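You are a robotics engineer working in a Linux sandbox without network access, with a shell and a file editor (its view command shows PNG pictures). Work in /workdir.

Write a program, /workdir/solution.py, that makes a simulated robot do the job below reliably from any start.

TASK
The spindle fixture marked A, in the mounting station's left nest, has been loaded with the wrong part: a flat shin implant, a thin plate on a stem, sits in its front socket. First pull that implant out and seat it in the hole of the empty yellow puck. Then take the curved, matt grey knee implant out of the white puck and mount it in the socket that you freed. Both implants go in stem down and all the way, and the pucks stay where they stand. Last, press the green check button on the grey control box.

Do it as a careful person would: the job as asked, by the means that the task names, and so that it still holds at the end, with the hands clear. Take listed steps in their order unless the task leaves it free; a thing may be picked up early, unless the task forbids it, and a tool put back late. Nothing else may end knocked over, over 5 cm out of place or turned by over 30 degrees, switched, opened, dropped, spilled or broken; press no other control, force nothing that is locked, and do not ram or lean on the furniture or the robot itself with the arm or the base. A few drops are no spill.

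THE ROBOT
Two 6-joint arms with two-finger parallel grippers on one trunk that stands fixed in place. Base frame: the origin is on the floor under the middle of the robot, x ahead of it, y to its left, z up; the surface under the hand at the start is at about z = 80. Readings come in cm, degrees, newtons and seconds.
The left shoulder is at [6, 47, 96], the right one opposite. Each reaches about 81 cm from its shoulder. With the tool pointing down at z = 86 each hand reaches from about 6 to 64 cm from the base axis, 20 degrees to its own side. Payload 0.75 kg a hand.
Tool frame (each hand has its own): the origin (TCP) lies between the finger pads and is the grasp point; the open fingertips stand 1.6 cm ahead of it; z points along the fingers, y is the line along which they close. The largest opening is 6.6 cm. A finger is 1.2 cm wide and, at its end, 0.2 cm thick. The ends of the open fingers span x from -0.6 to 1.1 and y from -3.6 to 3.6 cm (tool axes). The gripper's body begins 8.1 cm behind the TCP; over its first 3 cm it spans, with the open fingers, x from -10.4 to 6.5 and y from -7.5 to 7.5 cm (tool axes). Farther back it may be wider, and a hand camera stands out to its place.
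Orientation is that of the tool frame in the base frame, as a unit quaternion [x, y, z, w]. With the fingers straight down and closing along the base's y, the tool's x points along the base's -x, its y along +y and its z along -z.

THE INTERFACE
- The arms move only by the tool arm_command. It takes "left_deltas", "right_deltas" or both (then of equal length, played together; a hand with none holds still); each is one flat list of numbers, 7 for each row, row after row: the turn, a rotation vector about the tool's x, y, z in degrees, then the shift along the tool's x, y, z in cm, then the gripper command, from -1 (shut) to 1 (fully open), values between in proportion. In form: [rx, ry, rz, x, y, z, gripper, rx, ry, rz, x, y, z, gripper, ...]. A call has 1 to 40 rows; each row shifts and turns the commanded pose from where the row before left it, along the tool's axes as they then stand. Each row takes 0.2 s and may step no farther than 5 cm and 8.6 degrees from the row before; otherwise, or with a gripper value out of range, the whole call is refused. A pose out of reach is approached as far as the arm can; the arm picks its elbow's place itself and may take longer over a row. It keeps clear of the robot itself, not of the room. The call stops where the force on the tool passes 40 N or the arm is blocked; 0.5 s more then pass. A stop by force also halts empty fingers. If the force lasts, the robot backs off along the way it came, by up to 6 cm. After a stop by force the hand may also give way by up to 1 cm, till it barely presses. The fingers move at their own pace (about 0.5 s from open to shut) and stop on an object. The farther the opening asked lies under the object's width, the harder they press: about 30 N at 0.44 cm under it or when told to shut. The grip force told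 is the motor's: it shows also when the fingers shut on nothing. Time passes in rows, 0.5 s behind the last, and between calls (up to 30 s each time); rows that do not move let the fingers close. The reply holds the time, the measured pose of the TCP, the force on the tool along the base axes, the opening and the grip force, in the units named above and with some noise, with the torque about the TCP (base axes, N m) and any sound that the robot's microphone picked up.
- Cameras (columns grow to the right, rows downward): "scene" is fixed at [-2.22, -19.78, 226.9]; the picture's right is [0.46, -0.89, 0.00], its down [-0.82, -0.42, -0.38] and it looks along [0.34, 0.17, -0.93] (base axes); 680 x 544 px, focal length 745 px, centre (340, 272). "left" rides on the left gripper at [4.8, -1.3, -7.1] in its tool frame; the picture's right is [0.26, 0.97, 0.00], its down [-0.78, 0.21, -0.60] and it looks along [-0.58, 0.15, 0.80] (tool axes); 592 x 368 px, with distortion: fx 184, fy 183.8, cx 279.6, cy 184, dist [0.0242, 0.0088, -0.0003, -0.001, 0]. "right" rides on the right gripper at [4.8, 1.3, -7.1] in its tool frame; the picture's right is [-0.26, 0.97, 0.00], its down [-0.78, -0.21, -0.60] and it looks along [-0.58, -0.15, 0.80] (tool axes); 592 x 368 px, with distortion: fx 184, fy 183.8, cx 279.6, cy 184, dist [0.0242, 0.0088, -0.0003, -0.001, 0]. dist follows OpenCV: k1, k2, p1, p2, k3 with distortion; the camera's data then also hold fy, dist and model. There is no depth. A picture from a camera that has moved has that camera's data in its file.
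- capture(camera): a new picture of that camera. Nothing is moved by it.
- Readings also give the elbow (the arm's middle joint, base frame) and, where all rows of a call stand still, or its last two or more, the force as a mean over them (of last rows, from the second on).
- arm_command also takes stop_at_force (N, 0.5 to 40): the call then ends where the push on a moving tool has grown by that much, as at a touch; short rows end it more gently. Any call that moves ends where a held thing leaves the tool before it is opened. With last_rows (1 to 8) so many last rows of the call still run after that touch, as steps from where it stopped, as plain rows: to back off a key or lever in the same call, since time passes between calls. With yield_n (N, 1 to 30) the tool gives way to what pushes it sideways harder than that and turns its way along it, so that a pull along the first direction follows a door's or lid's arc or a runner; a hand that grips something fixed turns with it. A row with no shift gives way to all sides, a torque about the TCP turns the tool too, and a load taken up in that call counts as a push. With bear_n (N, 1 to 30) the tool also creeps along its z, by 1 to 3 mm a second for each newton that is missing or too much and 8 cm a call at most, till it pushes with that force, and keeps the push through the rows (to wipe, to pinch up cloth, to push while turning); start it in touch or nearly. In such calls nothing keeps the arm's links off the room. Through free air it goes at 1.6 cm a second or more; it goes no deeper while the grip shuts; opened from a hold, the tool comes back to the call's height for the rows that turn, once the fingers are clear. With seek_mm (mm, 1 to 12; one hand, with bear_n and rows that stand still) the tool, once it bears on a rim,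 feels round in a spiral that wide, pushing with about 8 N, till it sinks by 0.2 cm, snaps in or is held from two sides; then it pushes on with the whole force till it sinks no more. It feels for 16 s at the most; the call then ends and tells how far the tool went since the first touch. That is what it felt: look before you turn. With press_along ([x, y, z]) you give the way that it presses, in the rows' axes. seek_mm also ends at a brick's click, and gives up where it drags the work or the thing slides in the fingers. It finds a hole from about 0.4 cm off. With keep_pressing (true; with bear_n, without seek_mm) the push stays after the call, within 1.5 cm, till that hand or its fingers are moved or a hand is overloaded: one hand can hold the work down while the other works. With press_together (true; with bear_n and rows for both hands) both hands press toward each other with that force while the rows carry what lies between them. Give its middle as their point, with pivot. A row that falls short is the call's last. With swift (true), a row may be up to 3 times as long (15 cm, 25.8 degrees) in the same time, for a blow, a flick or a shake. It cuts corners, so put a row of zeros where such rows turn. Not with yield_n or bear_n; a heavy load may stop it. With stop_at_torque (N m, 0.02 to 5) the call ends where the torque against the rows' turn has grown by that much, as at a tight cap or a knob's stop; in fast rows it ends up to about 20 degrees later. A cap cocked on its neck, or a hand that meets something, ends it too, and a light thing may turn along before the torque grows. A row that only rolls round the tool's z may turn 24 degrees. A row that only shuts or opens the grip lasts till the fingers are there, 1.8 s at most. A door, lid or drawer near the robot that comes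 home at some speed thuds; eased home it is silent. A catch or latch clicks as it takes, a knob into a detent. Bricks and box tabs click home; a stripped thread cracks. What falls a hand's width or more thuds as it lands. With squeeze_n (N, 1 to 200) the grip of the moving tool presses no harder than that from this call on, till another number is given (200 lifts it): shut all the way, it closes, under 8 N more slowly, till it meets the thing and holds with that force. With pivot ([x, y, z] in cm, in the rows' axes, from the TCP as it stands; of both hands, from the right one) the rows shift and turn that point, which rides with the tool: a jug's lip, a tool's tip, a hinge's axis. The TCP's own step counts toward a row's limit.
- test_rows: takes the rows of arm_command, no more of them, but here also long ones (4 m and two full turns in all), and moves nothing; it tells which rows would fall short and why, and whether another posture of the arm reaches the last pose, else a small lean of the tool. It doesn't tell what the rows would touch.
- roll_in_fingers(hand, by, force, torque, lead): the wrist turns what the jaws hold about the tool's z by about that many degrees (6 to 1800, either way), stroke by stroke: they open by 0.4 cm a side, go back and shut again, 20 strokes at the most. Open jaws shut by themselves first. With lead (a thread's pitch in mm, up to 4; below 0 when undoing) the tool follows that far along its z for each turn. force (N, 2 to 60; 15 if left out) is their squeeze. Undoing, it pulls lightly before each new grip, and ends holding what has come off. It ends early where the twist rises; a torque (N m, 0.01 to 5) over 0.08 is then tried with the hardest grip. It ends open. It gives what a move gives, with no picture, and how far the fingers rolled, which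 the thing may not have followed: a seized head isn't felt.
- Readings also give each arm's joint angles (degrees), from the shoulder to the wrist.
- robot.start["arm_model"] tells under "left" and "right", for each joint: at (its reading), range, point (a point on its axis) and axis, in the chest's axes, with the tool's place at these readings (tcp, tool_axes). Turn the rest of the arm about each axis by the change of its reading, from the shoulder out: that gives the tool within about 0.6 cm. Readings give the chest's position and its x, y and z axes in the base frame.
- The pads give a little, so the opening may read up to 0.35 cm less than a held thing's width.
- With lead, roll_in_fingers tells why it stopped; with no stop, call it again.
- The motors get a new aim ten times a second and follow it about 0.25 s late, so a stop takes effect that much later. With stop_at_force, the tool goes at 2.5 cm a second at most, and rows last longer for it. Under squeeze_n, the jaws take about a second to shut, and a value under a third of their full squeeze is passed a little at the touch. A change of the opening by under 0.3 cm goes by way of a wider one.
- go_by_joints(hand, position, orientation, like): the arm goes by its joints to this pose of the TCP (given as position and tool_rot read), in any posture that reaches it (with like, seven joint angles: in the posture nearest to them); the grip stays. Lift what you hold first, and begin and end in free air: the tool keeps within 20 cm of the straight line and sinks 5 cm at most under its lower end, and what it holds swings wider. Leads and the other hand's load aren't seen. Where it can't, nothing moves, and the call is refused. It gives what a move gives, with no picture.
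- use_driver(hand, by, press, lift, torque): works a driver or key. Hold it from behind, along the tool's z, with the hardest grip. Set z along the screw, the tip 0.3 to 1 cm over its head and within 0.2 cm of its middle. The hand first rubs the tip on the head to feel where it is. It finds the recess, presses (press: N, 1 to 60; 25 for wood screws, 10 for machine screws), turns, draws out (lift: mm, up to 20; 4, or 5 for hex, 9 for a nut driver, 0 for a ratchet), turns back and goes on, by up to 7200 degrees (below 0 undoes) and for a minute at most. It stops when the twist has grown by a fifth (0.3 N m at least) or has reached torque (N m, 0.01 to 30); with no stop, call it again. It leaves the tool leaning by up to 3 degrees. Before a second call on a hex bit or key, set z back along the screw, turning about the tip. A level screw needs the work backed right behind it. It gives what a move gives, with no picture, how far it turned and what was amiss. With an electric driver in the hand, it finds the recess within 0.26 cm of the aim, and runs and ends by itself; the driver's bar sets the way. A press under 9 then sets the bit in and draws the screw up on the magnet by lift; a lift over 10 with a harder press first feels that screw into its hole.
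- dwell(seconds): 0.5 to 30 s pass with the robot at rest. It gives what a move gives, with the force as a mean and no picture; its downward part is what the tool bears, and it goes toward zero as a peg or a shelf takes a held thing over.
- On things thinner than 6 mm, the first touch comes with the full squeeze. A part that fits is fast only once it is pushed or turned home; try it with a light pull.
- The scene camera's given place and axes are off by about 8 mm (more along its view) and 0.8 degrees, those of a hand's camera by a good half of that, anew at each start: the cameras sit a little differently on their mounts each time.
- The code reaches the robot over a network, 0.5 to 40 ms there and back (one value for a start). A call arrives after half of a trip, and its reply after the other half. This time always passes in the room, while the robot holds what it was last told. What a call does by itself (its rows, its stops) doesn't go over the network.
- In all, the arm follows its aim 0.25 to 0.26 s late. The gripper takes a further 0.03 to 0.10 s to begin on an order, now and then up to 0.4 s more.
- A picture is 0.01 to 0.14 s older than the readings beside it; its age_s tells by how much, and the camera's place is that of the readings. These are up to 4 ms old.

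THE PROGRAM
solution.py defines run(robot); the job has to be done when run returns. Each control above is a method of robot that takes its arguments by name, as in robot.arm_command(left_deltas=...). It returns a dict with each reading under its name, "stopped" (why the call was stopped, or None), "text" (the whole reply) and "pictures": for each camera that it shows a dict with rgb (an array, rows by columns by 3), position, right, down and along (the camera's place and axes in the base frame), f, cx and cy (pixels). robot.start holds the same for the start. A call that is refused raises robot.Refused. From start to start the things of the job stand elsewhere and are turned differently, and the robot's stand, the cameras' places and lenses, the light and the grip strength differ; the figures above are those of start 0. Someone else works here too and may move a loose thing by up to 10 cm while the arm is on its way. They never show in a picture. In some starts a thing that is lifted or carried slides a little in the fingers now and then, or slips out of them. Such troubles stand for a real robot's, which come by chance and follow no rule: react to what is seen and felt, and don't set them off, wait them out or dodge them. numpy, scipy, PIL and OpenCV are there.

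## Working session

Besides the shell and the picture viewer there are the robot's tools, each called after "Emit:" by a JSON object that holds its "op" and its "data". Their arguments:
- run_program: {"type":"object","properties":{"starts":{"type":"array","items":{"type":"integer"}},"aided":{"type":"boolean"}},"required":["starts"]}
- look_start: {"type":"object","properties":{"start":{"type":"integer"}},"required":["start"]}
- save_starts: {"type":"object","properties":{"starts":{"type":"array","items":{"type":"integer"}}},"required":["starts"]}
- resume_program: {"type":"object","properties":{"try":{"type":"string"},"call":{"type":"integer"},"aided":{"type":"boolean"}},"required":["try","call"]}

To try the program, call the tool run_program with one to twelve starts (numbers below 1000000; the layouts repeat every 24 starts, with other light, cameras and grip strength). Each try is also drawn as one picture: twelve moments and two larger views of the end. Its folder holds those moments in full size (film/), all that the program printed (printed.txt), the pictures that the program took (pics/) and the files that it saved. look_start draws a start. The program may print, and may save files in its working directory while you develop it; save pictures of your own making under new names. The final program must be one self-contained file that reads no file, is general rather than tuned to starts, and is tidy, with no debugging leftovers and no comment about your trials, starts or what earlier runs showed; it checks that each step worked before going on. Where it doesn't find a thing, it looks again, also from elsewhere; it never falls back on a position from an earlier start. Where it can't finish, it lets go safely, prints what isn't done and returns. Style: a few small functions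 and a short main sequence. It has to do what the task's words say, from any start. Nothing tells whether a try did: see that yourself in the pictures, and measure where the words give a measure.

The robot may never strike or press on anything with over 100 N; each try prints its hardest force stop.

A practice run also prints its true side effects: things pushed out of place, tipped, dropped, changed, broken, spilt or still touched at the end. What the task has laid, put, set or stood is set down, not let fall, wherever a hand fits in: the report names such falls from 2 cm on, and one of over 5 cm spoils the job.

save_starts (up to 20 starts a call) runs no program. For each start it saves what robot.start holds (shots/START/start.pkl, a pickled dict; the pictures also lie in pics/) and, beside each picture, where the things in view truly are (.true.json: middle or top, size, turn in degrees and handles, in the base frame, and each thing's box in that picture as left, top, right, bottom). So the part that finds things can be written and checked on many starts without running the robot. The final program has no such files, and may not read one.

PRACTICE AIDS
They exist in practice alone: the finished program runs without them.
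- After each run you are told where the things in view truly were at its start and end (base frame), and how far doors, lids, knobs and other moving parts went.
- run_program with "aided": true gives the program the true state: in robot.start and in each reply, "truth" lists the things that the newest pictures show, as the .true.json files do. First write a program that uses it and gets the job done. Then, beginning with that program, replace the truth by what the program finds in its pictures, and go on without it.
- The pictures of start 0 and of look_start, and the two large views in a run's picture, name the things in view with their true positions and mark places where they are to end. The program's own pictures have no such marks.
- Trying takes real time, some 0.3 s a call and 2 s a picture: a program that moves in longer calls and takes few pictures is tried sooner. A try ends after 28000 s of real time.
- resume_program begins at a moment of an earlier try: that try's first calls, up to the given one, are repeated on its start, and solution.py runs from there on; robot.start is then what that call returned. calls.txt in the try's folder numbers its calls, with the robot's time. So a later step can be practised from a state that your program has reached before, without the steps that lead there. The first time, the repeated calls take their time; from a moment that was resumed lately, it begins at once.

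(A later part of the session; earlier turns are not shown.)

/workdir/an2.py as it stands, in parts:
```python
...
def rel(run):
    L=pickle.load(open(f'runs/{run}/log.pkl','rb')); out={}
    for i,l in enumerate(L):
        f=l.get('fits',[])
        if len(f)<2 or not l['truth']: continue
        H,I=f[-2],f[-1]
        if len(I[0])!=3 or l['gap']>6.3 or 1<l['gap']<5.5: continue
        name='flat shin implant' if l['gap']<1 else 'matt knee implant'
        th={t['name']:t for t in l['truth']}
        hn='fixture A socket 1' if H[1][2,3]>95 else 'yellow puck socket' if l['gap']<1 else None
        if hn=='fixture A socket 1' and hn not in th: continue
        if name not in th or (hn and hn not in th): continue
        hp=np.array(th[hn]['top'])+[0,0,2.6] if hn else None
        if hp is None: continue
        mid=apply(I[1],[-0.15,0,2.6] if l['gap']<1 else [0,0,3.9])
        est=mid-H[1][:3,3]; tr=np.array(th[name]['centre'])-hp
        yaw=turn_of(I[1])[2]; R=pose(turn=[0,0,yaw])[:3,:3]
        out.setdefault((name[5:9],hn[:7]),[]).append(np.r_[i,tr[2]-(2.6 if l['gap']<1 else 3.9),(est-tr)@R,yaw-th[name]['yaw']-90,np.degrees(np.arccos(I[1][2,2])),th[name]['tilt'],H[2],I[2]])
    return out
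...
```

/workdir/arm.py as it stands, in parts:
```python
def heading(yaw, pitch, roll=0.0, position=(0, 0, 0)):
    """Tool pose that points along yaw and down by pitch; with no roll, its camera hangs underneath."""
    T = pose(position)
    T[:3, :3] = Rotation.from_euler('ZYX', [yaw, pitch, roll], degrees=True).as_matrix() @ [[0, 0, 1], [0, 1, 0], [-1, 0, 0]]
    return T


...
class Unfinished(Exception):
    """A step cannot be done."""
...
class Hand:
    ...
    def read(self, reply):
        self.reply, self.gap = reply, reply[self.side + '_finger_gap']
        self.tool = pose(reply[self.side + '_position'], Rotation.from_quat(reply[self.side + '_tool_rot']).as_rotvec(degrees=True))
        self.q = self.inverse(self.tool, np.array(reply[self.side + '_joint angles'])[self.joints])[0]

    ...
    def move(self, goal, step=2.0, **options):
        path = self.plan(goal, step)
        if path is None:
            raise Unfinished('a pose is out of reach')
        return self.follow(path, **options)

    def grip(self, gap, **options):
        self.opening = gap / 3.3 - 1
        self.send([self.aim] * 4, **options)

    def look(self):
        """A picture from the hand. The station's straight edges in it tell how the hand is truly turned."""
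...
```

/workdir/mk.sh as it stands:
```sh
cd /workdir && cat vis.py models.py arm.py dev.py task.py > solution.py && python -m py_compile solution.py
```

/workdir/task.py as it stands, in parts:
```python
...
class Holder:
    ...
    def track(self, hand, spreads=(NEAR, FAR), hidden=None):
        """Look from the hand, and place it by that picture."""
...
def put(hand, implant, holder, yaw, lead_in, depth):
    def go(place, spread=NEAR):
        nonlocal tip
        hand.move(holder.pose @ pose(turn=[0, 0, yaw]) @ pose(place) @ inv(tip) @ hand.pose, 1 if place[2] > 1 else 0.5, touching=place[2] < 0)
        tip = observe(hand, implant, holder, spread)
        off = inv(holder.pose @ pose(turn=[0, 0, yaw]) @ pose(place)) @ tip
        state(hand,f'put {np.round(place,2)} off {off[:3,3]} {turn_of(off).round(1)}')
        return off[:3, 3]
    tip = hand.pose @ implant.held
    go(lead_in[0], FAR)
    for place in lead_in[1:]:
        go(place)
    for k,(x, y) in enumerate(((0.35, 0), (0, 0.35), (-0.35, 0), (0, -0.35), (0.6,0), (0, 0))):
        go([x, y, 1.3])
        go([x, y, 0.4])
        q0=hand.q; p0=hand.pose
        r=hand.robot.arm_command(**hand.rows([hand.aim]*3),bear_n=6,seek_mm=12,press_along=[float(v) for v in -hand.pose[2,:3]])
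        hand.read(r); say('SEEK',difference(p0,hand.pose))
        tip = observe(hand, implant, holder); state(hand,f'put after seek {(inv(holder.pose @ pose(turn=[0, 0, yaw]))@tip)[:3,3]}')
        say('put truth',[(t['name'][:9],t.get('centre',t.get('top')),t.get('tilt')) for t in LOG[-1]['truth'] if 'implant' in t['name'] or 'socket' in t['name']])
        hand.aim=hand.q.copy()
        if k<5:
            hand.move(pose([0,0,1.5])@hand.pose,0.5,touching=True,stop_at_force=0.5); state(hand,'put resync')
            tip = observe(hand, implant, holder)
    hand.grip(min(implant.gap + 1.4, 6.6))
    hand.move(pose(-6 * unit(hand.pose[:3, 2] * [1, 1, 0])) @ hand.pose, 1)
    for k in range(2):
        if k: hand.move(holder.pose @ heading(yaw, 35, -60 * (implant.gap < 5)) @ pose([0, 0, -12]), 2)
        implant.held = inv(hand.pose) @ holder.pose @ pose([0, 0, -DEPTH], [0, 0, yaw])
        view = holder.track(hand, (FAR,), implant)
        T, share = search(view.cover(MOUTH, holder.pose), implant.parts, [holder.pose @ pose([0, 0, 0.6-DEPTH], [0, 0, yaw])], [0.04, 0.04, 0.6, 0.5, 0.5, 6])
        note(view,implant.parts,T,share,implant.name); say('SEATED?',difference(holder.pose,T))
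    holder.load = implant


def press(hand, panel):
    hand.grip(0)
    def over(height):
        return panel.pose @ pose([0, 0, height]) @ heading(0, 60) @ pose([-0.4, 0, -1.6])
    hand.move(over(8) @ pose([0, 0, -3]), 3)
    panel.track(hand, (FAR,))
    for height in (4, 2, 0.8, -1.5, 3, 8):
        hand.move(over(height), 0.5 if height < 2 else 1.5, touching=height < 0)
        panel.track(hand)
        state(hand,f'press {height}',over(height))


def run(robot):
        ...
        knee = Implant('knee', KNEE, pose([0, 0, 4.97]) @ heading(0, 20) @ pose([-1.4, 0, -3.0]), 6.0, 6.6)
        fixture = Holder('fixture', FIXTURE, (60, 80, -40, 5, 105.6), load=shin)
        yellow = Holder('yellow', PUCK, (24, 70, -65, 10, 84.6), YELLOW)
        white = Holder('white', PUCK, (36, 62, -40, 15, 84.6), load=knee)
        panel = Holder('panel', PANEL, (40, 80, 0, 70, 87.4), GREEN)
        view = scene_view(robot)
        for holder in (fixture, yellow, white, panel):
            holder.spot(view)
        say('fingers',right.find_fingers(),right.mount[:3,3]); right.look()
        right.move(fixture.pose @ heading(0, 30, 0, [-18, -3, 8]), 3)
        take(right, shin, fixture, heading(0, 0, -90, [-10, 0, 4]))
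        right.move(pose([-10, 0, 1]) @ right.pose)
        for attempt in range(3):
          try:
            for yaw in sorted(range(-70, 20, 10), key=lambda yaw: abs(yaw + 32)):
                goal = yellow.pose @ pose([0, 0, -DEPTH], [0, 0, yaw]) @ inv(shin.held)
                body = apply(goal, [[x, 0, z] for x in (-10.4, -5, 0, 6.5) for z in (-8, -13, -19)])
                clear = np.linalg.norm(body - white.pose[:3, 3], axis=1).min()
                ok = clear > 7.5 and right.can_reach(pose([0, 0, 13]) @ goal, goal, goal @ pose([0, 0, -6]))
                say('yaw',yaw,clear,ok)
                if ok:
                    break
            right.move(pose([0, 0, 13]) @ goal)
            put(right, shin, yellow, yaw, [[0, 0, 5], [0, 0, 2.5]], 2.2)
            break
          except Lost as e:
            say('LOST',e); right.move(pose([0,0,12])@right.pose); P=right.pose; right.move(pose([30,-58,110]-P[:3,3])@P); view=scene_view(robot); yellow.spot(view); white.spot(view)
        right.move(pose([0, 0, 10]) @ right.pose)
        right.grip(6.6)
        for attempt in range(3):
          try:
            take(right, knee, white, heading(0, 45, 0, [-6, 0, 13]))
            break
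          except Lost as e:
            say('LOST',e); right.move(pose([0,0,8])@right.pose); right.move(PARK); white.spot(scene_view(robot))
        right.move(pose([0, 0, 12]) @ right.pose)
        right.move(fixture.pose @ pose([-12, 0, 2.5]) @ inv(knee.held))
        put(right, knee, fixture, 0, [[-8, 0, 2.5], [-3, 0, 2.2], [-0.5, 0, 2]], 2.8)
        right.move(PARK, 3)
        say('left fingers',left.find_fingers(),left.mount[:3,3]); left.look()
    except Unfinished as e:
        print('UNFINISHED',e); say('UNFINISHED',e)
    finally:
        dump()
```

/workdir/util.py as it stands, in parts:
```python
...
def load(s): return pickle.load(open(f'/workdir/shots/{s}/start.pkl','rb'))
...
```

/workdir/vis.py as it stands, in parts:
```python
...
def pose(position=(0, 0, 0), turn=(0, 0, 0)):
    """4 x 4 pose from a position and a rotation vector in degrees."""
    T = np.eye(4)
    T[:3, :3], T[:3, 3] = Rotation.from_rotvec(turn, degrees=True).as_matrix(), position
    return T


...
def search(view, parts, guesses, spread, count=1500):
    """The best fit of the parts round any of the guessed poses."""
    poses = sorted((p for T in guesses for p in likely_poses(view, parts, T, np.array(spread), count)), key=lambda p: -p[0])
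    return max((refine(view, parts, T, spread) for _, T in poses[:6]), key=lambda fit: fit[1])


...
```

Emit:
{"op": "run_program", "data": {"starts": [5], "aided": true}}

```text
start 5: the program ran to its end; ended at 84 s after 46 calls; force stops 0; side effects: none; picture: runs/016_start5/film.png
truly, at the start (base frame, cm): flat shin implant middle [69.4, -19.0, 105.6], turned -90.0 degrees; yellow puck socket top [40.0, -29.8, 82.0], turned -79.0 degrees; matt knee implant middle [44.0, -11.0, 85.9], turned -90.0 degrees; check button middle [61.7, 35.0, 86.8], slid to -0.0 (shut 0.0, open 0.5); carrier puck middle [40.0, -29.8, 82.3], turned -79.0 degrees; emergency stop button middle [62.7, 52.8, 88.7], slid to 0.0 (shut 0.0, open 0.9); nest selector switch middle [62.0, 46.5, 87.1], turned to -40.0 degrees (shut -40.0, open 40.0); turn button middle [61.7, 40.5, 86.8], slid to -0.0 (shut 0.0, open 0.5)
truly, at the end (base frame, cm): flat shin implant middle [48.3, -37.3, 82.6], turned -140.0 degrees; yellow puck socket top [39.3, -28.8, 82.0], turned -78.0 degrees; matt knee implant middle [44.0, -11.0, 85.9], turned -90.0 degrees; fixture A socket 1 top [69.5, -19.0, 103.0], turned -90.0 degrees; check button middle [61.7, 35.0, 86.8], slid to -0.0 (shut 0.0, open 0.5); carrier puck middle [39.3, -28.8, 82.3], turned -78.0 degrees; carrier puck middle [44.0, -11.0, 82.3], turned -90.0 degrees; catch tray middle [60.5, -20.0, 80.7], turned -90.0 degrees; catch tray middle [60.5, -52.0, 80.7], turned -90.0 degrees; left turning nest middle [75.0, -19.0, 95.9], turned to 0.0 degrees (shut 0.0, open 360.0); main switch middle [28.2, -42.2, 47.2], turned to 90.0 degrees (shut 0.0, open 90.0); emergency stop button middle [62.7, 52.8, 88.7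], slid to 0.0 (shut 0.0, open 0.9); nest selector switch middle [62.0, 46.5, 87.1], turned to -40.0 degrees (shut -40.0, open 40.0); turn button middle [61.7, 40.5, 86.8], slid to -0.0 (shut 0.0, open 0.5); right turning nest middle [75.0, -51.0, 95.9], turned to 0.0 degrees (shut 0.0, open 360.0)
truly, parts that move: check button slides from 0 (shut) to 5 (open) mm: -0 at the start, -0 to -0 on the way, -0 at the end; emergency stop button slides from 0 (shut) to 9 (open) mm: 0 at the start, 0 to 0 on the way, 0 at the end; nest selector switch turns from -40 (shut) to 40 (open) degrees: -40 at the start, -40 to -40 on the way, -40 at the end; turn button slides from 0 (shut) to 5 (open) mm: -0 at the start, -0 to -0 on the way, -0 at the end; left turning nest turns from 0 (shut) to 360 (open) degrees: -0 at the start, -0 to -0 on the way, 0 at the end; right turning nest turns from 0 (shut) to 360 (open) degrees: 0 at the start, 0 to 0 on the way, 0 at the end; hold-down plate slides from 0 (shut) to 80 (open) mm: -0 at the start, -0 to -0 on the way, -0 at the end; middle table drawer slides from 0 (shut) to 380 (open) mm: 0 at the start, 0 to 0 on the way, 0 at the end
UNFINISHED the shin slipped out of the fingers
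```

```bash
cd /workdir && grep  "put\|SEATED\|press\|!!\|yaw\|SEEK\|UNF\|LOST" runs/016_start5/dev.txt | sed 's/ q \[.*//' | cut -c1-330
```

```text
yaw -30 9.818607424999223 True
put [0 0 5] off [ 0.71 -1.45 -0.08] [-1.3 -1.4 -3.9] # 28 t 38.0 [ 37.6 -29.3  94.5]  F [2 3 4] gap 0.5
put [0.  0.  2.5] off [-0.05 -0.27  0.08] [-0.2  1.6 -1.7] # 30 t 40.5 [ 37.7 -28.1  92.3]  F [3 3 4] gap 0.5
put [0.35 0.   1.3 ] off [0.12 0.1  0.16] [-0.4 -1.4 -0.2] # 32 t 42.1 [ 38.1 -28.1  91.2]  F [2 5 3] gap 0.5
put [0.35 0.   0.4 ] off [0.15 0.03 0.11] [-0.4 -0.5 -0.7] # 34 t 44.0 [ 38.1 -28.2  90.3]  F [0 3 3] gap 0.5
   !! 35 arm_command ['the right tool went since the first touch: [-0.52, -0.15, -0.44]', 'stopped in row 3 (right hand): it sank and bears again, or is held from two sides; the commanded pose is now the measured one']
SEEK [-0.52 -0.17 -0.99  0.71 -1.78  1.63]
put after seek [ 0.12 -0.19 -0.33] # 36 t 58.7 [ 37.6 -28.4  89.3]  F [ 0 -1  3] gap 0.56
put truth [('flat shin', [40.9, -30.3, 87.2], 9), ('yellow pu', [40.1, -29.8, 82.0], None), ('matt knee', [44.0, -11.0, 85.9], 0)]
   !! 37 arm_command ["stopped in row 1 (right hand): the force on the tool changed by as much as was asked; the commanded pose now lies on the row's line, as far along as the tool got"]
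put resync # 37 t 60.2 [ 37.6 -28.4  89.4]  F [ 0 -1  3] gap 0.55
put [0.   0.35 1.3 ] off [-0.43  0.47  0.23] [3.  2.9 1.5] # 40 t 62.2 [ 37.9 -27.7  91.2]  F [ -1  -4 -10] gap 0.5
put [0.   0.35 0.4 ] off [-0.06 -0.38 -0.32] [-2.2  0.7 -0.1] # 42 t 64.9 [ 37.8 -27.8  89.7]  F [-6 -9  6] gap 0.5
   !! 43 arm_command ['the right tool went since the first touch: [-0.96, -1.08, -2.58]', 'stopped in row 3 (right hand): it sank and bears again, or is held from two sides; the commanded pose is now the measured one']
SEEK [-0.88 -1.   -2.88  1.65  1.8   0.09]
put after seek [ 0.73 -1.79 -2.66] # 44 t 82.6 [ 36.9 -28.8  86.9]  F [1 1 2] gap 0.45
put truth [('flat shin', [40.2, -31.2, 84.6], 2), ('yellow pu', [39.3, -28.8, 82.0], None), ('matt knee', [44.0, -11.0, 85.9], 0)]
   !! 45 arm_command ["stopped in row 1 (right hand): the force on the tool changed by as much as was asked; the commanded pose now lies on the row's line, as far along as the tool got"]
put resync # 45 t 84.1 [ 36.9 -28.8  86.9]  F [ 0  1 -1] gap 0.02
UNFINISHED the shin slipped out of the fingers
```

```bash
cd /workdir && python - <<'E'
s=open('task.py').read()
a=s.index("    for k,(x, y) in enumerate("); b=s.index("    hand.grip(min(")
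s=s[:a]+'''    for x, y in ((0, 0), (0, 0), (0.15, 0), (-0.15, 0), (0.3, 0), (-0.3, 0), (0, 0.15), (0, -0.15)):
        go([x, y, 1.4])
        for _ in range(2):
            if np.linalg.norm(go([x, y, 0.5])[:2]) < 0.15:
                break
        if go([x, y, -0.7])[2] < 0.4:
            break
    else:
        raise Unfinished(f'the {implant.name} does not go into the {holder.name}')
    go([x, y, -depth])
'''+s[b:]
s=s.replace("[[0, 0, 5], [0, 0, 2.5]], 2.2)","[[0, 0, 5], [0, 0, 2.5]], 1.8)")
s=s.replace("        panel.track(hand)\n","        if height > 0: panel.track(hand)\n")
s=s.replace("right.look()\n","right.look()\n").replace("left.look()\n","left.look()\n        press(left, panel)\n")
s=s.replace("right.move(pose([0,0,12])@right.pose); P=right.pose; right.move(pose([30,-58,110]-P[:3,3])@P);","right.move(pose([0,0,12])@right.pose); right.move(heading(0,10,-90,[35,-60,110]));")
s=s.replace("    for k in range(2):\n        if k: hand","    for k in range(1,2):\n        if k: hand")
open('task.py','w').write(s)
E
sh mk.sh; cat > rep.py <<'E'
import sys,pickle,re,glob,numpy as np
from an2 import *
for d in sorted(glob.glob(f'runs/{sys.argv[1]}_start*'),key=lambda p:int(p.split('start')[1])):
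    try: txt=open(d+'/dev.txt').read(); L=pickle.load(open(d+'/log.pkl','rb'))
    except Exception as e: print(d,e); continue
    pecks=[len(re.findall(r'^put \[[^\]]*-0\.7 *\].*gap '+g,txt,re.M)) for g in ('0','[56]')]
    print(d[5:],'pecks',pecks,[l[:110] for l in txt.split('\n') if re.search('!!|UNF|LOST|ADOPT',l) and 'click' not in l],[re.sub(' +',' ',l[8:]) for l in txt.split('\n') if 'SEATED' in l])
    for k,v in rel(d[5:]).items():
        v=np.array(v)
        if len(v)>2: print('     ',k,'bias',v[:,2:6].mean(0),'sd',v[:,2:6].std(0),'max tilt',v[:,7].max(),'shares',v[:,8:].min(0))
E
```

```text
(no output)
```

Emit:
{"op": "run_program", "data": {"starts": [3,5,6,7,8,9,10,11], "aided": true}}

```text
start 3: the program ran to its end; ended at 157 s after 124 calls; force stops 0; side effects: none; picture: runs/017_start3/film.png
truly, at the start (base frame, cm): flat shin implant middle [69.4, -19.0, 105.6], turned -90.0 degrees; yellow puck socket top [39.2, -26.3, 82.0], turned 52.0 degrees; matt knee implant middle [44.0, -11.0, 85.9], turned -90.0 degrees; check button middle [61.7, 35.0, 86.8], slid to -0.0 (shut 0.0, open 0.5); carrier puck middle [39.2, -26.3, 82.3], turned 52.0 degrees; emergency stop button middle [62.7, 52.8, 88.7], slid to 0.0 (shut 0.0, open 0.9); nest selector switch middle [62.0, 46.5, 87.1], turned to -40.0 degrees (shut -40.0, open 40.0); turn button middle [61.7, 40.5, 86.8], slid to -0.0 (shut 0.0, open 0.5)
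truly, at the end (base frame, cm): flat shin implant middle [38.9, -26.2, 84.6], turned -118.0 degrees; yellow puck socket top [39.2, -26.3, 82.0], turned 52.0 degrees; matt knee implant middle [76.8, -13.8, 106.9], turned 160.0 degrees; fixture A socket 1 top [76.8, -13.8, 103.0], turned 160.0 degrees; check button middle [61.7, 35.0, 86.8], slid to -0.0 (shut 0.0, open 0.5); turn button middle [61.7, 40.5, 86.8], slid to -0.0 (shut 0.0, open 0.5); nest selector switch middle [62.0, 46.5, 87.1], turned to -40.0 degrees (shut -40.0, open 40.0); reset button middle [67.7, 46.5, 86.8], slid to -0.0 (shut 0.0, open 0.5); part type switch middle [73.3, 46.5, 87.1], turned to -40.0 degrees (shut -40.0, open 40.0); emergency stop button middle [62.7, 52.8, 88.7], slid to 0.0 (shut 0.0, open 0.9); socket tray middle [66.5, 14.0, 81.7], turned -90.0 degrees; spindle fixture middle [86.5, 11.0, 101.0], turned -70.0 degrees; left table drawer middle [47.0, 22.2, 66.5], slid to 0.0 (shut 0.0, open 38.0)
truly, parts that move: check button slides from 0 (shut) to 5 (open) mm: -0 at the start, -0 to 5 on the way, -0 at the end; emergency stop button slides from 0 (shut) to 9 (open) mm: 0 at the start, 0 to 0 on the way, 0 at the end; nest selector switch turns from -40 (shut) to 40 (open) degrees: -40 at the start, -40 to -40 on the way, -40 at the end; turn button slides from 0 (shut) to 5 (open) mm: -0 at the start, -0 to -0 on the way, -0 at the end; left turning nest turns from 0 (shut) to 360 (open) degrees: -0 at the start, -0 to -0 on the way, 0 at the end; right turning nest turns from 0 (shut) to 360 (open) degrees: 0 at the start, 0 to 0 on the way, 0 at the end; hold-down plate slides from 0 (shut) to 80 (open) mm: -0 at the start, -0 to -0 on the way, -0 at the end; middle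 table drawer slides from 0 (shut) to 380 (open) mm: 0 at the start, 0 to 0 on the way, 0 at the end

start 5: the program ran to its end; ended at 147 s after 116 calls; force stops 0; side effects: none; picture: runs/017_start5/film.png
truly, at the start (base frame, cm): flat shin implant middle [69.4, -19.0, 105.6], turned -90.0 degrees; yellow puck socket top [40.0, -29.8, 82.0], turned -79.0 degrees; matt knee implant middle [44.0, -11.0, 85.9], turned -90.0 degrees; check button middle [61.7, 35.0, 86.8], slid to -0.0 (shut 0.0, open 0.5); carrier puck middle [40.0, -29.8, 82.3], turned -79.0 degrees; emergency stop button middle [62.7, 52.8, 88.7], slid to 0.0 (shut 0.0, open 0.9); nest selector switch middle [62.0, 46.5, 87.1], turned to -40.0 degrees (shut -40.0, open 40.0); turn button middle [61.7, 40.5, 86.8], slid to -0.0 (shut 0.0, open 0.5)
truly, at the end (base frame, cm): flat shin implant middle [39.9, -29.7, 84.6], turned -116.0 degrees; matt knee implant middle [76.1, -13.6, 106.9], turned 168.0 degrees; fixture A socket 1 top [76.2, -13.6, 103.0], turned 168.0 degrees; check button middle [61.7, 35.0, 86.8], slid to -0.0 (shut 0.0, open 0.5); turn button middle [61.7, 40.5, 86.8], slid to -0.0 (shut 0.0, open 0.5); nest selector switch middle [62.0, 46.5, 87.1], turned to -40.0 degrees (shut -40.0, open 40.0); reset button middle [67.7, 46.5, 86.8], slid to -0.0 (shut 0.0, open 0.5); part type switch middle [73.3, 46.5, 87.1], turned to -40.0 degrees (shut -40.0, open 40.0); emergency stop button middle [62.7, 52.8, 88.7], slid to 0.0 (shut 0.0, open 0.9); socket tray middle [66.5, 14.0, 81.7], turned -90.0 degrees; spindle fixture middle [86.5, 11.0, 101.0], turned -70.0 degrees; left table drawer middle [47.0, 22.2, 66.5], slid to 0.0 (shut 0.0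, open 38.0)
truly, parts that move: check button slides from 0 (shut) to 5 (open) mm: -0 at the start, -0 to 5 on the way, -0 at the end; emergency stop button slides from 0 (shut) to 9 (open) mm: 0 at the start, 0 to 0 on the way, 0 at the end; nest selector switch turns from -40 (shut) to 40 (open) degrees: -40 at the start, -40 to -40 on the way, -40 at the end; turn button slides from 0 (shut) to 5 (open) mm: -0 at the start, -0 to -0 on the way, -0 at the end; left turning nest turns from 0 (shut) to 360 (open) degrees: -0 at the start, -0 to -0 on the way, 0 at the end; right turning nest turns from 0 (shut) to 360 (open) degrees: 0 at the start, 0 to 0 on the way, 0 at the end; hold-down plate slides from 0 (shut) to 80 (open) mm: -0 at the start, -0 to -0 on the way, -0 at the end; middle table drawer slides from 0 (shut) to 380 (open) mm: 0 at the start, 0 to 0 on the way, 0 at the end

start 6: the program ran to its end; ended at 149 s after 114 calls; force stops 0; side effects: none; picture: runs/017_start6/film.png
truly, at the start (base frame, cm): flat shin implant middle [69.4, -19.0, 105.6], turned -90.0 degrees; yellow puck socket top [46.7, -26.2, 82.0], turned -59.0 degrees; matt knee implant middle [44.0, -11.0, 85.9], turned -90.0 degrees; check button middle [61.7, 35.0, 86.8], slid to -0.0 (shut 0.0, open 0.5); emergency stop button middle [62.7, 52.8, 88.7], slid to 0.0 (shut 0.0, open 0.9); nest selector switch middle [62.0, 46.5, 87.1], turned to -40.0 degrees (shut -40.0, open 40.0); turn button middle [61.7, 40.5, 86.8], slid to -0.0 (shut 0.0, open 0.5); carrier puck middle [46.7, -26.2, 82.3], turned -59.0 degrees
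truly, at the end (base frame, cm): flat shin implant middle [46.4, -26.3, 84.6], turned -87.0 degrees; yellow puck socket top [46.6, -26.2, 82.0], turned -59.0 degrees; matt knee implant middle [76.4, -13.5, 106.9], turned 168.0 degrees; fixture A socket 1 top [76.3, -13.7, 103.0], turned 166.0 degrees; check button middle [61.7, 35.0, 86.8], slid to -0.0 (shut 0.0, open 0.5); turn button middle [61.7, 40.5, 86.8], slid to -0.0 (shut 0.0, open 0.5); nest selector switch middle [62.0, 46.5, 87.1], turned to -40.0 degrees (shut -40.0, open 40.0); reset button middle [67.7, 46.5, 86.8], slid to -0.0 (shut 0.0, open 0.5); part type switch middle [73.3, 46.5, 87.1], turned to -40.0 degrees (shut -40.0, open 40.0); emergency stop button middle [62.7, 52.8, 88.7], slid to 0.0 (shut 0.0, open 0.9); socket tray middle [66.5, 14.0, 81.7], turned -90.0 degrees; spindle fixture middle [86.5, 11.0, 101.0], turned -70.0 degrees; left table drawer middle [47.0, 22.2, 66.5], slid to 0.0 (shut 0.0, open 38.0)
truly, parts that move: check button slides from 0 (shut) to 5 (open) mm: -0 at the start, -0 to 5 on the way, -0 at the end; emergency stop button slides from 0 (shut) to 9 (open) mm: 0 at the start, 0 to 0 on the way, 0 at the end; nest selector switch turns from -40 (shut) to 40 (open) degrees: -40 at the start, -40 to -40 on the way, -40 at the end; turn button slides from 0 (shut) to 5 (open) mm: -0 at the start, -0 to -0 on the way, -0 at the end; left turning nest turns from 0 (shut) to 360 (open) degrees: -0 at the start, -0 to -0 on the way, 0 at the end; right turning nest turns from 0 (shut) to 360 (open) degrees: 0 at the start, 0 to 0 on the way, 0 at the end; hold-down plate slides from 0 (shut) to 80 (open) mm: -0 at the start, -0 to -0 on the way, -0 at the end; middle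 table drawer slides from 0 (shut) to 380 (open) mm: 0 at the start, 0 to 0 on the way, 0 at the end

start 7: the program ran to its end; ended at 89 s after 80 calls; force stops 0; side effects: tibial is still touched; picture: runs/017_start7/film.png
truly, at the start (base frame, cm): flat shin implant middle [69.4, -19.0, 105.6], turned -90.0 degrees; yellow puck socket top [34.9, -28.9, 82.0], turned 142.0 degrees; matt knee implant middle [44.0, -11.0, 85.9], turned -90.0 degrees; check button middle [61.7, 35.0, 86.8], slid to -0.0 (shut 0.0, open 0.5); carrier puck middle [34.9, -28.9, 82.3], turned 142.0 degrees; emergency stop button middle [62.7, 52.8, 88.7], slid to 0.0 (shut 0.0, open 0.9); nest selector switch middle [62.0, 46.5, 87.1], turned to -40.0 degrees (shut -40.0, open 40.0); turn button middle [61.7, 40.5, 86.8], slid to -0.0 (shut 0.0, open 0.5)
truly, at the end (base frame, cm): flat shin implant middle [35.0, -29.3, 87.2], turned -125.0 degrees; yellow puck socket top [35.0, -28.9, 82.0], turned 142.0 degrees; matt knee implant middle [44.0, -11.0, 85.9], turned -90.0 degrees; fixture A socket 1 top [69.5, -19.0, 103.0], turned -90.0 degrees; check button middle [61.7, 35.0, 86.8], slid to -0.0 (shut 0.0, open 0.5); carrier puck middle [35.0, -28.9, 82.3], turned 142.0 degrees; carrier puck middle [44.0, -11.0, 82.3], turned -90.0 degrees; middle table drawer middle [47.0, -24.3, 66.5], slid to 0.0 (shut 0.0, open 38.0); catch tray middle [60.5, -20.0, 80.7], turned -90.0 degrees; catch tray middle [60.5, -52.0, 80.7], turned -90.0 degrees; emergency stop button middle [62.7, 52.8, 88.7], slid to 0.0 (shut 0.0, open 0.9); nest selector switch middle [62.0, 46.5, 87.1], turned to -40.0 degrees (shut -40.0, open 40.0); turn button middle [61.7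, 40.5, 86.8], slid to -0.0 (shut 0.0, open 0.5); left turning nest middle [75.0, -19.0, 95.9], turned to 0.0 degrees (shut 0.0, open 360.0)
truly, parts that move: check button slides from 0 (shut) to 5 (open) mm: -0 at the start, -0 to -0 on the way, -0 at the end; emergency stop button slides from 0 (shut) to 9 (open) mm: 0 at the start, 0 to 0 on the way, 0 at the end; nest selector switch turns from -40 (shut) to 40 (open) degrees: -40 at the start, -40 to -40 on the way, -40 at the end; turn button slides from 0 (shut) to 5 (open) mm: -0 at the start, -0 to -0 on the way, -0 at the end; left turning nest turns from 0 (shut) to 360 (open) degrees: -0 at the start, -0 to -0 on the way, 0 at the end; right turning nest turns from 0 (shut) to 360 (open) degrees: 0 at the start, 0 to 0 on the way, 0 at the end; hold-down plate slides from 0 (shut) to 80 (open) mm: -0 at the start, -0 to -0 on the way, -0 at the end; middle table drawer slides from 0 (shut) to 380 (open) mm: 0 at the start, 0 to 0 on the way, 0 at the end
UNFINISHED the shin does not go into the yellow

start 8: the program ran to its end; ended at 156 s after 129 calls; force stops 0; side effects: casting is still touched; picture: runs/017_start8/film.png
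truly, at the start (base frame, cm): flat shin implant middle [69.4, -19.0, 105.6], turned -90.0 degrees; yellow puck socket top [47.0, -32.3, 82.0], turned -113.0 degrees; matt knee implant middle [44.0, -11.0, 85.9], turned -90.0 degrees; check button middle [61.7, 35.0, 86.8], slid to -0.0 (shut 0.0, open 0.5); carrier puck middle [47.0, -32.3, 82.3], turned -113.0 degrees; emergency stop button middle [62.7, 52.8, 88.7], slid to 0.0 (shut 0.0, open 0.9); nest selector switch middle [62.0, 46.5, 87.1], turned to -40.0 degrees (shut -40.0, open 40.0); turn button middle [61.7, 40.5, 86.8], slid to -0.0 (shut 0.0, open 0.5)
truly, at the end (base frame, cm): flat shin implant middle [46.6, -32.4, 84.6], turned -105.0 degrees; yellow puck socket top [46.9, -32.4, 82.0], turned -113.0 degrees; matt knee implant middle [69.5, -19.1, 109.5], turned -90.0 degrees; check button middle [61.7, 35.0, 86.8], slid to -0.0 (shut 0.0, open 0.5); spindle fixture middle [75.0, -19.0, 119.0], turned -90.0 degrees; left turning nest middle [75.0, -19.0, 95.9], turned to -0.0 degrees (shut 0.0, open 360.0); catch tray middle [60.5, -20.0, 80.7], turned -90.0 degrees; right turning nest middle [75.0, -51.0, 95.9], turned to 0.0 degrees (shut 0.0, open 360.0); spindle fixture middle [86.5, 11.0, 101.0], turned -70.0 degrees; carrier puck middle [46.9, -32.4, 82.3], turned -113.0 degrees; carrier puck middle [44.0, -11.1, 82.3], turned -90.0 degrees; hold-down plate middle [75.2, -19.0, 152.3], slid to -0.0 (shut 0.0, open 8.0); emergency stop button middle [62.7, 52.8, 88.7], slid to 0.0 (shut 0.0, open 0.9); nest selector switch middle [62.0, 46.5, 87.1], turned to -40.0 degrees (shut -40.0, open 40.0); turn button middle [61.7, 40.5, 86.8], slid to -0.0 (shut 0.0, open 0.5)
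truly, parts that move: check button slides from 0 (shut) to 5 (open) mm: -0 at the start, -0 to -0 on the way, -0 at the end; emergency stop button slides from 0 (shut) to 9 (open) mm: 0 at the start, 0 to 0 on the way, 0 at the end; nest selector switch turns from -40 (shut) to 40 (open) degrees: -40 at the start, -40 to -40 on the way, -40 at the end; turn button slides from 0 (shut) to 5 (open) mm: -0 at the start, -0 to -0 on the way, -0 at the end; left turning nest turns from 0 (shut) to 360 (open) degrees: -0 at the start, -0 to -0 on the way, -0 at the end; right turning nest turns from 0 (shut) to 360 (open) degrees: 0 at the start, 0 to 0 on the way, 0 at the end; middle table drawer slides from 0 (shut) to 380 (open) mm: 0 at the start, 0 to 0 on the way, 0 at the end; hold-down plate slides from 0 (shut) to 80 (open) mm: -0 at the start, -0 to -0 on the way, -0 at the end
UNFINISHED the knee does not go into the fixture

start 9: the program ran to its end; ended at 159 s after 126 calls; force stops 0; side effects: none; picture: runs/017_start9/film.png
truly, at the start (base frame, cm): flat shin implant middle [69.4, -19.0, 105.6], turned -90.0 degrees; yellow puck socket top [36.2, -25.9, 82.0], turned 141.0 degrees; matt knee implant middle [44.0, -11.0, 85.9], turned -90.0 degrees; fixture A socket 1 top [69.5, -19.0, 103.0], turned -90.0 degrees; check button middle [61.7, 35.0, 86.8], slid to -0.0 (shut 0.0, open 0.5); carrier puck middle [36.2, -25.9, 82.3], turned 141.0 degrees; emergency stop button middle [62.7, 52.8, 88.7], slid to 0.0 (shut 0.0, open 0.9); nest selector switch middle [62.0, 46.5, 87.1], turned to -40.0 degrees (shut -40.0, open 40.0); turn button middle [61.7, 40.5, 86.8], slid to -0.0 (shut 0.0, open 0.5)
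truly, at the end (base frame, cm): flat shin implant middle [36.0, -25.8, 84.6], turned -122.0 degrees; yellow puck socket top [36.2, -25.9, 82.0], turned 141.0 degrees; matt knee implant middle [75.5, -13.5, 106.9], turned 176.0 degrees; fixture A socket 1 top [75.6, -13.5, 103.0], turned 174.0 degrees; check button middle [61.7, 35.0, 86.8], slid to -0.0 (shut 0.0, open 0.5); turn button middle [61.7, 40.5, 86.8], slid to -0.0 (shut 0.0, open 0.5); nest selector switch middle [62.0, 46.5, 87.1], turned to -40.0 degrees (shut -40.0, open 40.0); reset button middle [67.7, 46.5, 86.8], slid to -0.0 (shut 0.0, open 0.5); part type switch middle [73.3, 46.5, 87.1], turned to -40.0 degrees (shut -40.0, open 40.0); emergency stop button middle [62.7, 52.8, 88.7], slid to 0.0 (shut 0.0, open 0.9); socket tray middle [66.5, 14.0, 81.7], turned -90.0 degrees; spindle fixture middle [86.5, 11.0, 101.0], turned -70.0 degrees; left table drawer middle [47.0, 22.2, 66.5], slid to 0.0 (shut 0.0, open 38.0); carrier puck middle [36.2, -25.9, 82.3], turned 141.0 degrees
truly, parts that move: check button slides from 0 (shut) to 5 (open) mm: -0 at the start, -0 to 5 on the way, -0 at the end; emergency stop button slides from 0 (shut) to 9 (open) mm: 0 at the start, 0 to 0 on the way, 0 at the end; nest selector switch turns from -40 (shut) to 40 (open) degrees: -40 at the start, -40 to -40 on the way, -40 at the end; turn button slides from 0 (shut) to 5 (open) mm: -0 at the start, -0 to -0 on the way, -0 at the end; left turning nest turns from 0 (shut) to 360 (open) degrees: -0 at the start, -0 to -0 on the way, 0 at the end; right turning nest turns from 0 (shut) to 360 (open) degrees: 0 at the start, 0 to 0 on the way, 0 at the end; hold-down plate slides from 0 (shut) to 80 (open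) mm: -0 at the start, -0 to -0 on the way, -0 at the end; middle table drawer slides from 0 (shut) to 380 (open) mm: 0 at the start, 0 to 0 on the way, 0 at the end

start 10: the program ran to its end; ended at 93 s after 84 calls; force stops 0; side effects: tibial is still touched; picture: runs/017_start10/film.png
truly, at the start (base frame, cm): flat shin implant middle [69.4, -19.0, 105.6], turned -90.0 degrees; yellow puck socket top [45.6, -37.8, 82.0], turned -171.0 degrees; matt knee implant middle [44.0, -11.0, 85.9], turned -90.0 degrees; fixture A socket 1 top [69.5, -19.0, 103.0], turned -90.0 degrees; check button middle [61.7, 35.0, 86.8], slid to -0.0 (shut 0.0, open 0.5); carrier puck middle [45.6, -37.8, 82.3], turned -171.0 degrees; emergency stop button middle [62.7, 52.8, 88.7], slid to 0.0 (shut 0.0, open 0.9); nest selector switch middle [62.0, 46.5, 87.1], turned to -40.0 degrees (shut -40.0, open 40.0); turn button middle [61.7, 40.5, 86.8], slid to -0.0 (shut 0.0, open 0.5)
truly, at the end (base frame, cm): flat shin implant middle [46.4, -38.3, 87.2], turned -116.0 degrees; yellow puck socket top [45.6, -37.8, 82.0], turned -171.0 degrees; matt knee implant middle [44.0, -11.0, 85.9], turned -90.0 degrees; fixture A socket 1 top [69.5, -19.0, 103.0], turned -90.0 degrees; check button middle [61.7, 35.0, 86.8], slid to -0.0 (shut 0.0, open 0.5); carrier puck middle [45.7, -37.8, 82.3], turned -171.0 degrees; catch tray middle [60.5, -52.0, 80.7], turned -90.0 degrees; catch tray middle [60.5, -20.0, 80.7], turned -90.0 degrees; middle table drawer middle [47.0, -24.3, 66.5], slid to 0.0 (shut 0.0, open 38.0); carrier puck middle [44.0, -11.0, 82.3], turned -90.0 degrees; right turning nest middle [75.0, -51.0, 95.9], turned to 0.0 degrees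 (shut 0.0, open 360.0); left turning nest middle [75.0, -19.0, 95.9], turned to 0.0 degrees (shut 0.0, open 360.0); emergency stop button middle [62.7, 52.8, 88.7], slid to 0.0 (shut 0.0, open 0.9); nest selector switch middle [62.0, 46.5, 87.1], turned to -40.0 degrees (shut -40.0, open 40.0); turn button middle [61.7, 40.5, 86.8], slid to -0.0 (shut 0.0, open 0.5)
truly, parts that move: check button slides from 0 (shut) to 5 (open) mm: -0 at the start, -0 to -0 on the way, -0 at the end; emergency stop button slides from 0 (shut) to 9 (open) mm: 0 at the start, 0 to 0 on the way, 0 at the end; nest selector switch turns from -40 (shut) to 40 (open) degrees: -40 at the start, -40 to -40 on the way, -40 at the end; turn button slides from 0 (shut) to 5 (open) mm: -0 at the start, -0 to -0 on the way, -0 at the end; left turning nest turns from 0 (shut) to 360 (open) degrees: -0 at the start, -0 to -0 on the way, 0 at the end; right turning nest turns from 0 (shut) to 360 (open) degrees: 0 at the start, 0 to 0 on the way, 0 at the end; hold-down plate slides from 0 (shut) to 80 (open) mm: -0 at the start, -0 to -0 on the way, -0 at the end; middle table drawer slides from 0 (shut) to 380 (open) mm: 0 at the start, 0 to 0 on the way, 0 at the end
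UNFINISHED the shin does not go into the yellow

start 11: the program ran to its end; ended at 154 s after 120 calls; force stops 0; side effects: none; picture: runs/017_start11/film.png
truly, at the start (base frame, cm): flat shin implant middle [69.4, -14.0, 105.6], turned -90.0 degrees; yellow puck socket top [41.5, -29.9, 82.0], turned 54.0 degrees; matt knee implant middle [44.0, -6.0, 85.9], turned -90.0 degrees; fixture A socket 1 top [69.5, -14.0, 103.0], turned -90.0 degrees; check button middle [61.7, 40.0, 86.8], slid to -0.0 (shut 0.0, open 0.5); carrier puck middle [41.5, -29.9, 82.3], turned 54.0 degrees; turn button middle [61.7, 45.5, 86.8], slid to -0.0 (shut 0.0, open 0.5); nest selector switch middle [62.0, 51.5, 87.1], turned to -40.0 degrees (shut -40.0, open 40.0); emergency stop button middle [62.7, 57.8, 88.7], slid to 0.0 (shut 0.0, open 0.9)
truly, at the end (base frame, cm): flat shin implant middle [41.4, -29.8, 84.6], turned -122.0 degrees; matt knee implant middle [75.6, -8.5, 106.9], turned 176.0 degrees; fixture A socket 1 top [75.6, -8.5, 103.0], turned 174.0 degrees; check button middle [61.7, 40.0, 86.8], slid to -0.0 (shut 0.0, open 0.5); turn button middle [61.7, 45.5, 86.8], slid to -0.0 (shut 0.0, open 0.5); nest selector switch middle [62.0, 51.5, 87.1], turned to -40.0 degrees (shut -40.0, open 40.0); reset button middle [67.7, 51.5, 86.8], slid to -0.0 (shut 0.0, open 0.5); part type switch middle [73.3, 51.5, 87.1], turned to -40.0 degrees (shut -40.0, open 40.0); emergency stop button middle [62.7, 57.8, 88.7], slid to 0.0 (shut 0.0, open 0.9); socket tray middle [66.5, 19.0, 81.7], turned -90.0 degrees; spindle fixture middle [86.5, 16.0, 101.0], turned -70.0 degrees; left table drawer middle [47.0, 27.2, 66.5], slid to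 0.0 (shut 0.0, open 38.0); carrier puck middle [41.6, -29.9, 82.3], turned 54.0 degrees
truly, parts that move: check button slides from 0 (shut) to 5 (open) mm: -0 at the start, -0 to 5 on the way, -0 at the end; turn button slides from 0 (shut) to 5 (open) mm: -0 at the start, -0 to -0 on the way, -0 at the end; nest selector switch turns from -40 (shut) to 40 (open) degrees: -40 at the start, -40 to -40 on the way, -40 at the end; emergency stop button slides from 0 (shut) to 9 (open) mm: 0 at the start, 0 to 0 on the way, 0 at the end; left turning nest turns from 0 (shut) to 360 (open) degrees: -0 at the start, -0 to -0 on the way, 0 at the end; right turning nest turns from 0 (shut) to 360 (open) degrees: 0 at the start, 0 to 0 on the way, 0 at the end; hold-down plate slides from 0 (shut) to 80 (open) mm: -0 at the start, -0 to -0 on the way, -0 at the end; middle table drawer slides from 0 (shut) to 380 (open) mm: 0 at the start, 0 to 0 on the way, 0 at the end
```

```bash
cd /workdir && python rep.py 017
```

```text
017_start3 pecks [2, 4] [] ['[ 0.01 0. -2.67 0.39 0.59 -24.12]', '[ 0.07 -0.03 -2.64 -0.19 0.37 -0.77]']
      ('shin', 'yellow ') bias [ 0.07  0.02  0.06 -0.05] sd [0.06 0.05 0.05 0.34] max tilt 4.0 shares [0.76 0.6 ]
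017_start5 pecks [2, 2] [] ['[ -0.04 0. -2.62 -0.26 0.92 -31.97]', '[ 0.02 0.04 -2.56 0.97 -0.3 0.77]']
      ('shin', 'yellow ') bias [ 0.03  0.01 -0.01 -0.33] sd [0.06 0.09 0.04 0.2 ] max tilt 3.0 shares [0.73 0.47]
017_start6 pecks [2, 2] [] ['[ 0.03 0.06 -2.68 0.46 0.68 3.14]', '[-0.08 -0. -2.56 -0.64 -0.92 -0.8 ]']
      ('shin', 'yellow ') bias [ 0.02  0.04  0.06 -0.17] sd [0.05 0.02 0.05 0.44] max tilt 6.0 shares [0.79 0.65]
017_start7 pecks [8, 0] ['UNFINISHED the shin does not go into the yellow'] []
      ('shin', 'yellow ') bias [-0.36  0.21  0.1   1.08] sd [0.07 0.07 0.03 0.41] max tilt 5.0 shares [0.78 0.42]
017_start8 pecks [1, 8] ['UNFINISHED the knee does not go into the fixture'] ['[ -0.05 -0.01 -2.64 1.01 0.7 -16.93]']
      ('shin', 'yellow ') bias [ 0.04  0.03 -0.   -0.16] sd [0.03 0.02 0.05 0.24] max tilt 3.0 shares [0.77 0.64]
017_start9 pecks [3, 2] [] ['[ -0. 0.05 -2.62 -0.24 0.8 -32.59]', '[-0.08 -0.03 -3.2 0.67 -0.45 1.61]']
      ('shin', 'yellow ') bias [ 0.03  0.06  0.1  -0.55] sd [0.06 0.05 0.05 0.31] max tilt 5.0 shares [0.7  0.46]
      ('knee', 'fixture') bias [ 0.03  0.    0.05 -1.83] sd [0.07 0.04 0.03 0.15] max tilt 2.0 shares [0.69 0.61]
017_start10 pecks [8, 0] ['UNFINISHED the shin does not go into the yellow'] []
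      ('shin', 'yellow ') bias [-0.87 -0.14 -0.08  0.58] sd [0.12 0.13 0.09 0.75] max tilt 4.0 shares [0.79 0.27]
017_start11 pecks [1, 4] [] ['[ 0.03 -0.06 -2.68 0.13 0.69 -27.88]', '[ 0.07 -0.02 -2.58 -0.41 -0.16 2.56]']
      ('shin', 'yellow ') bias [-0.02  0.02  0.02 -0.05] sd [0.03 0.04 0.02 0.27] max tilt 3.0 shares [0.78 0.63]
      ('knee', 'fixture') bias [ 0.03  0.01  0.06 -1.66] sd [0.04 0.05 0.04 0.36] max tilt 3.0 shares [0.67 0.72]
```

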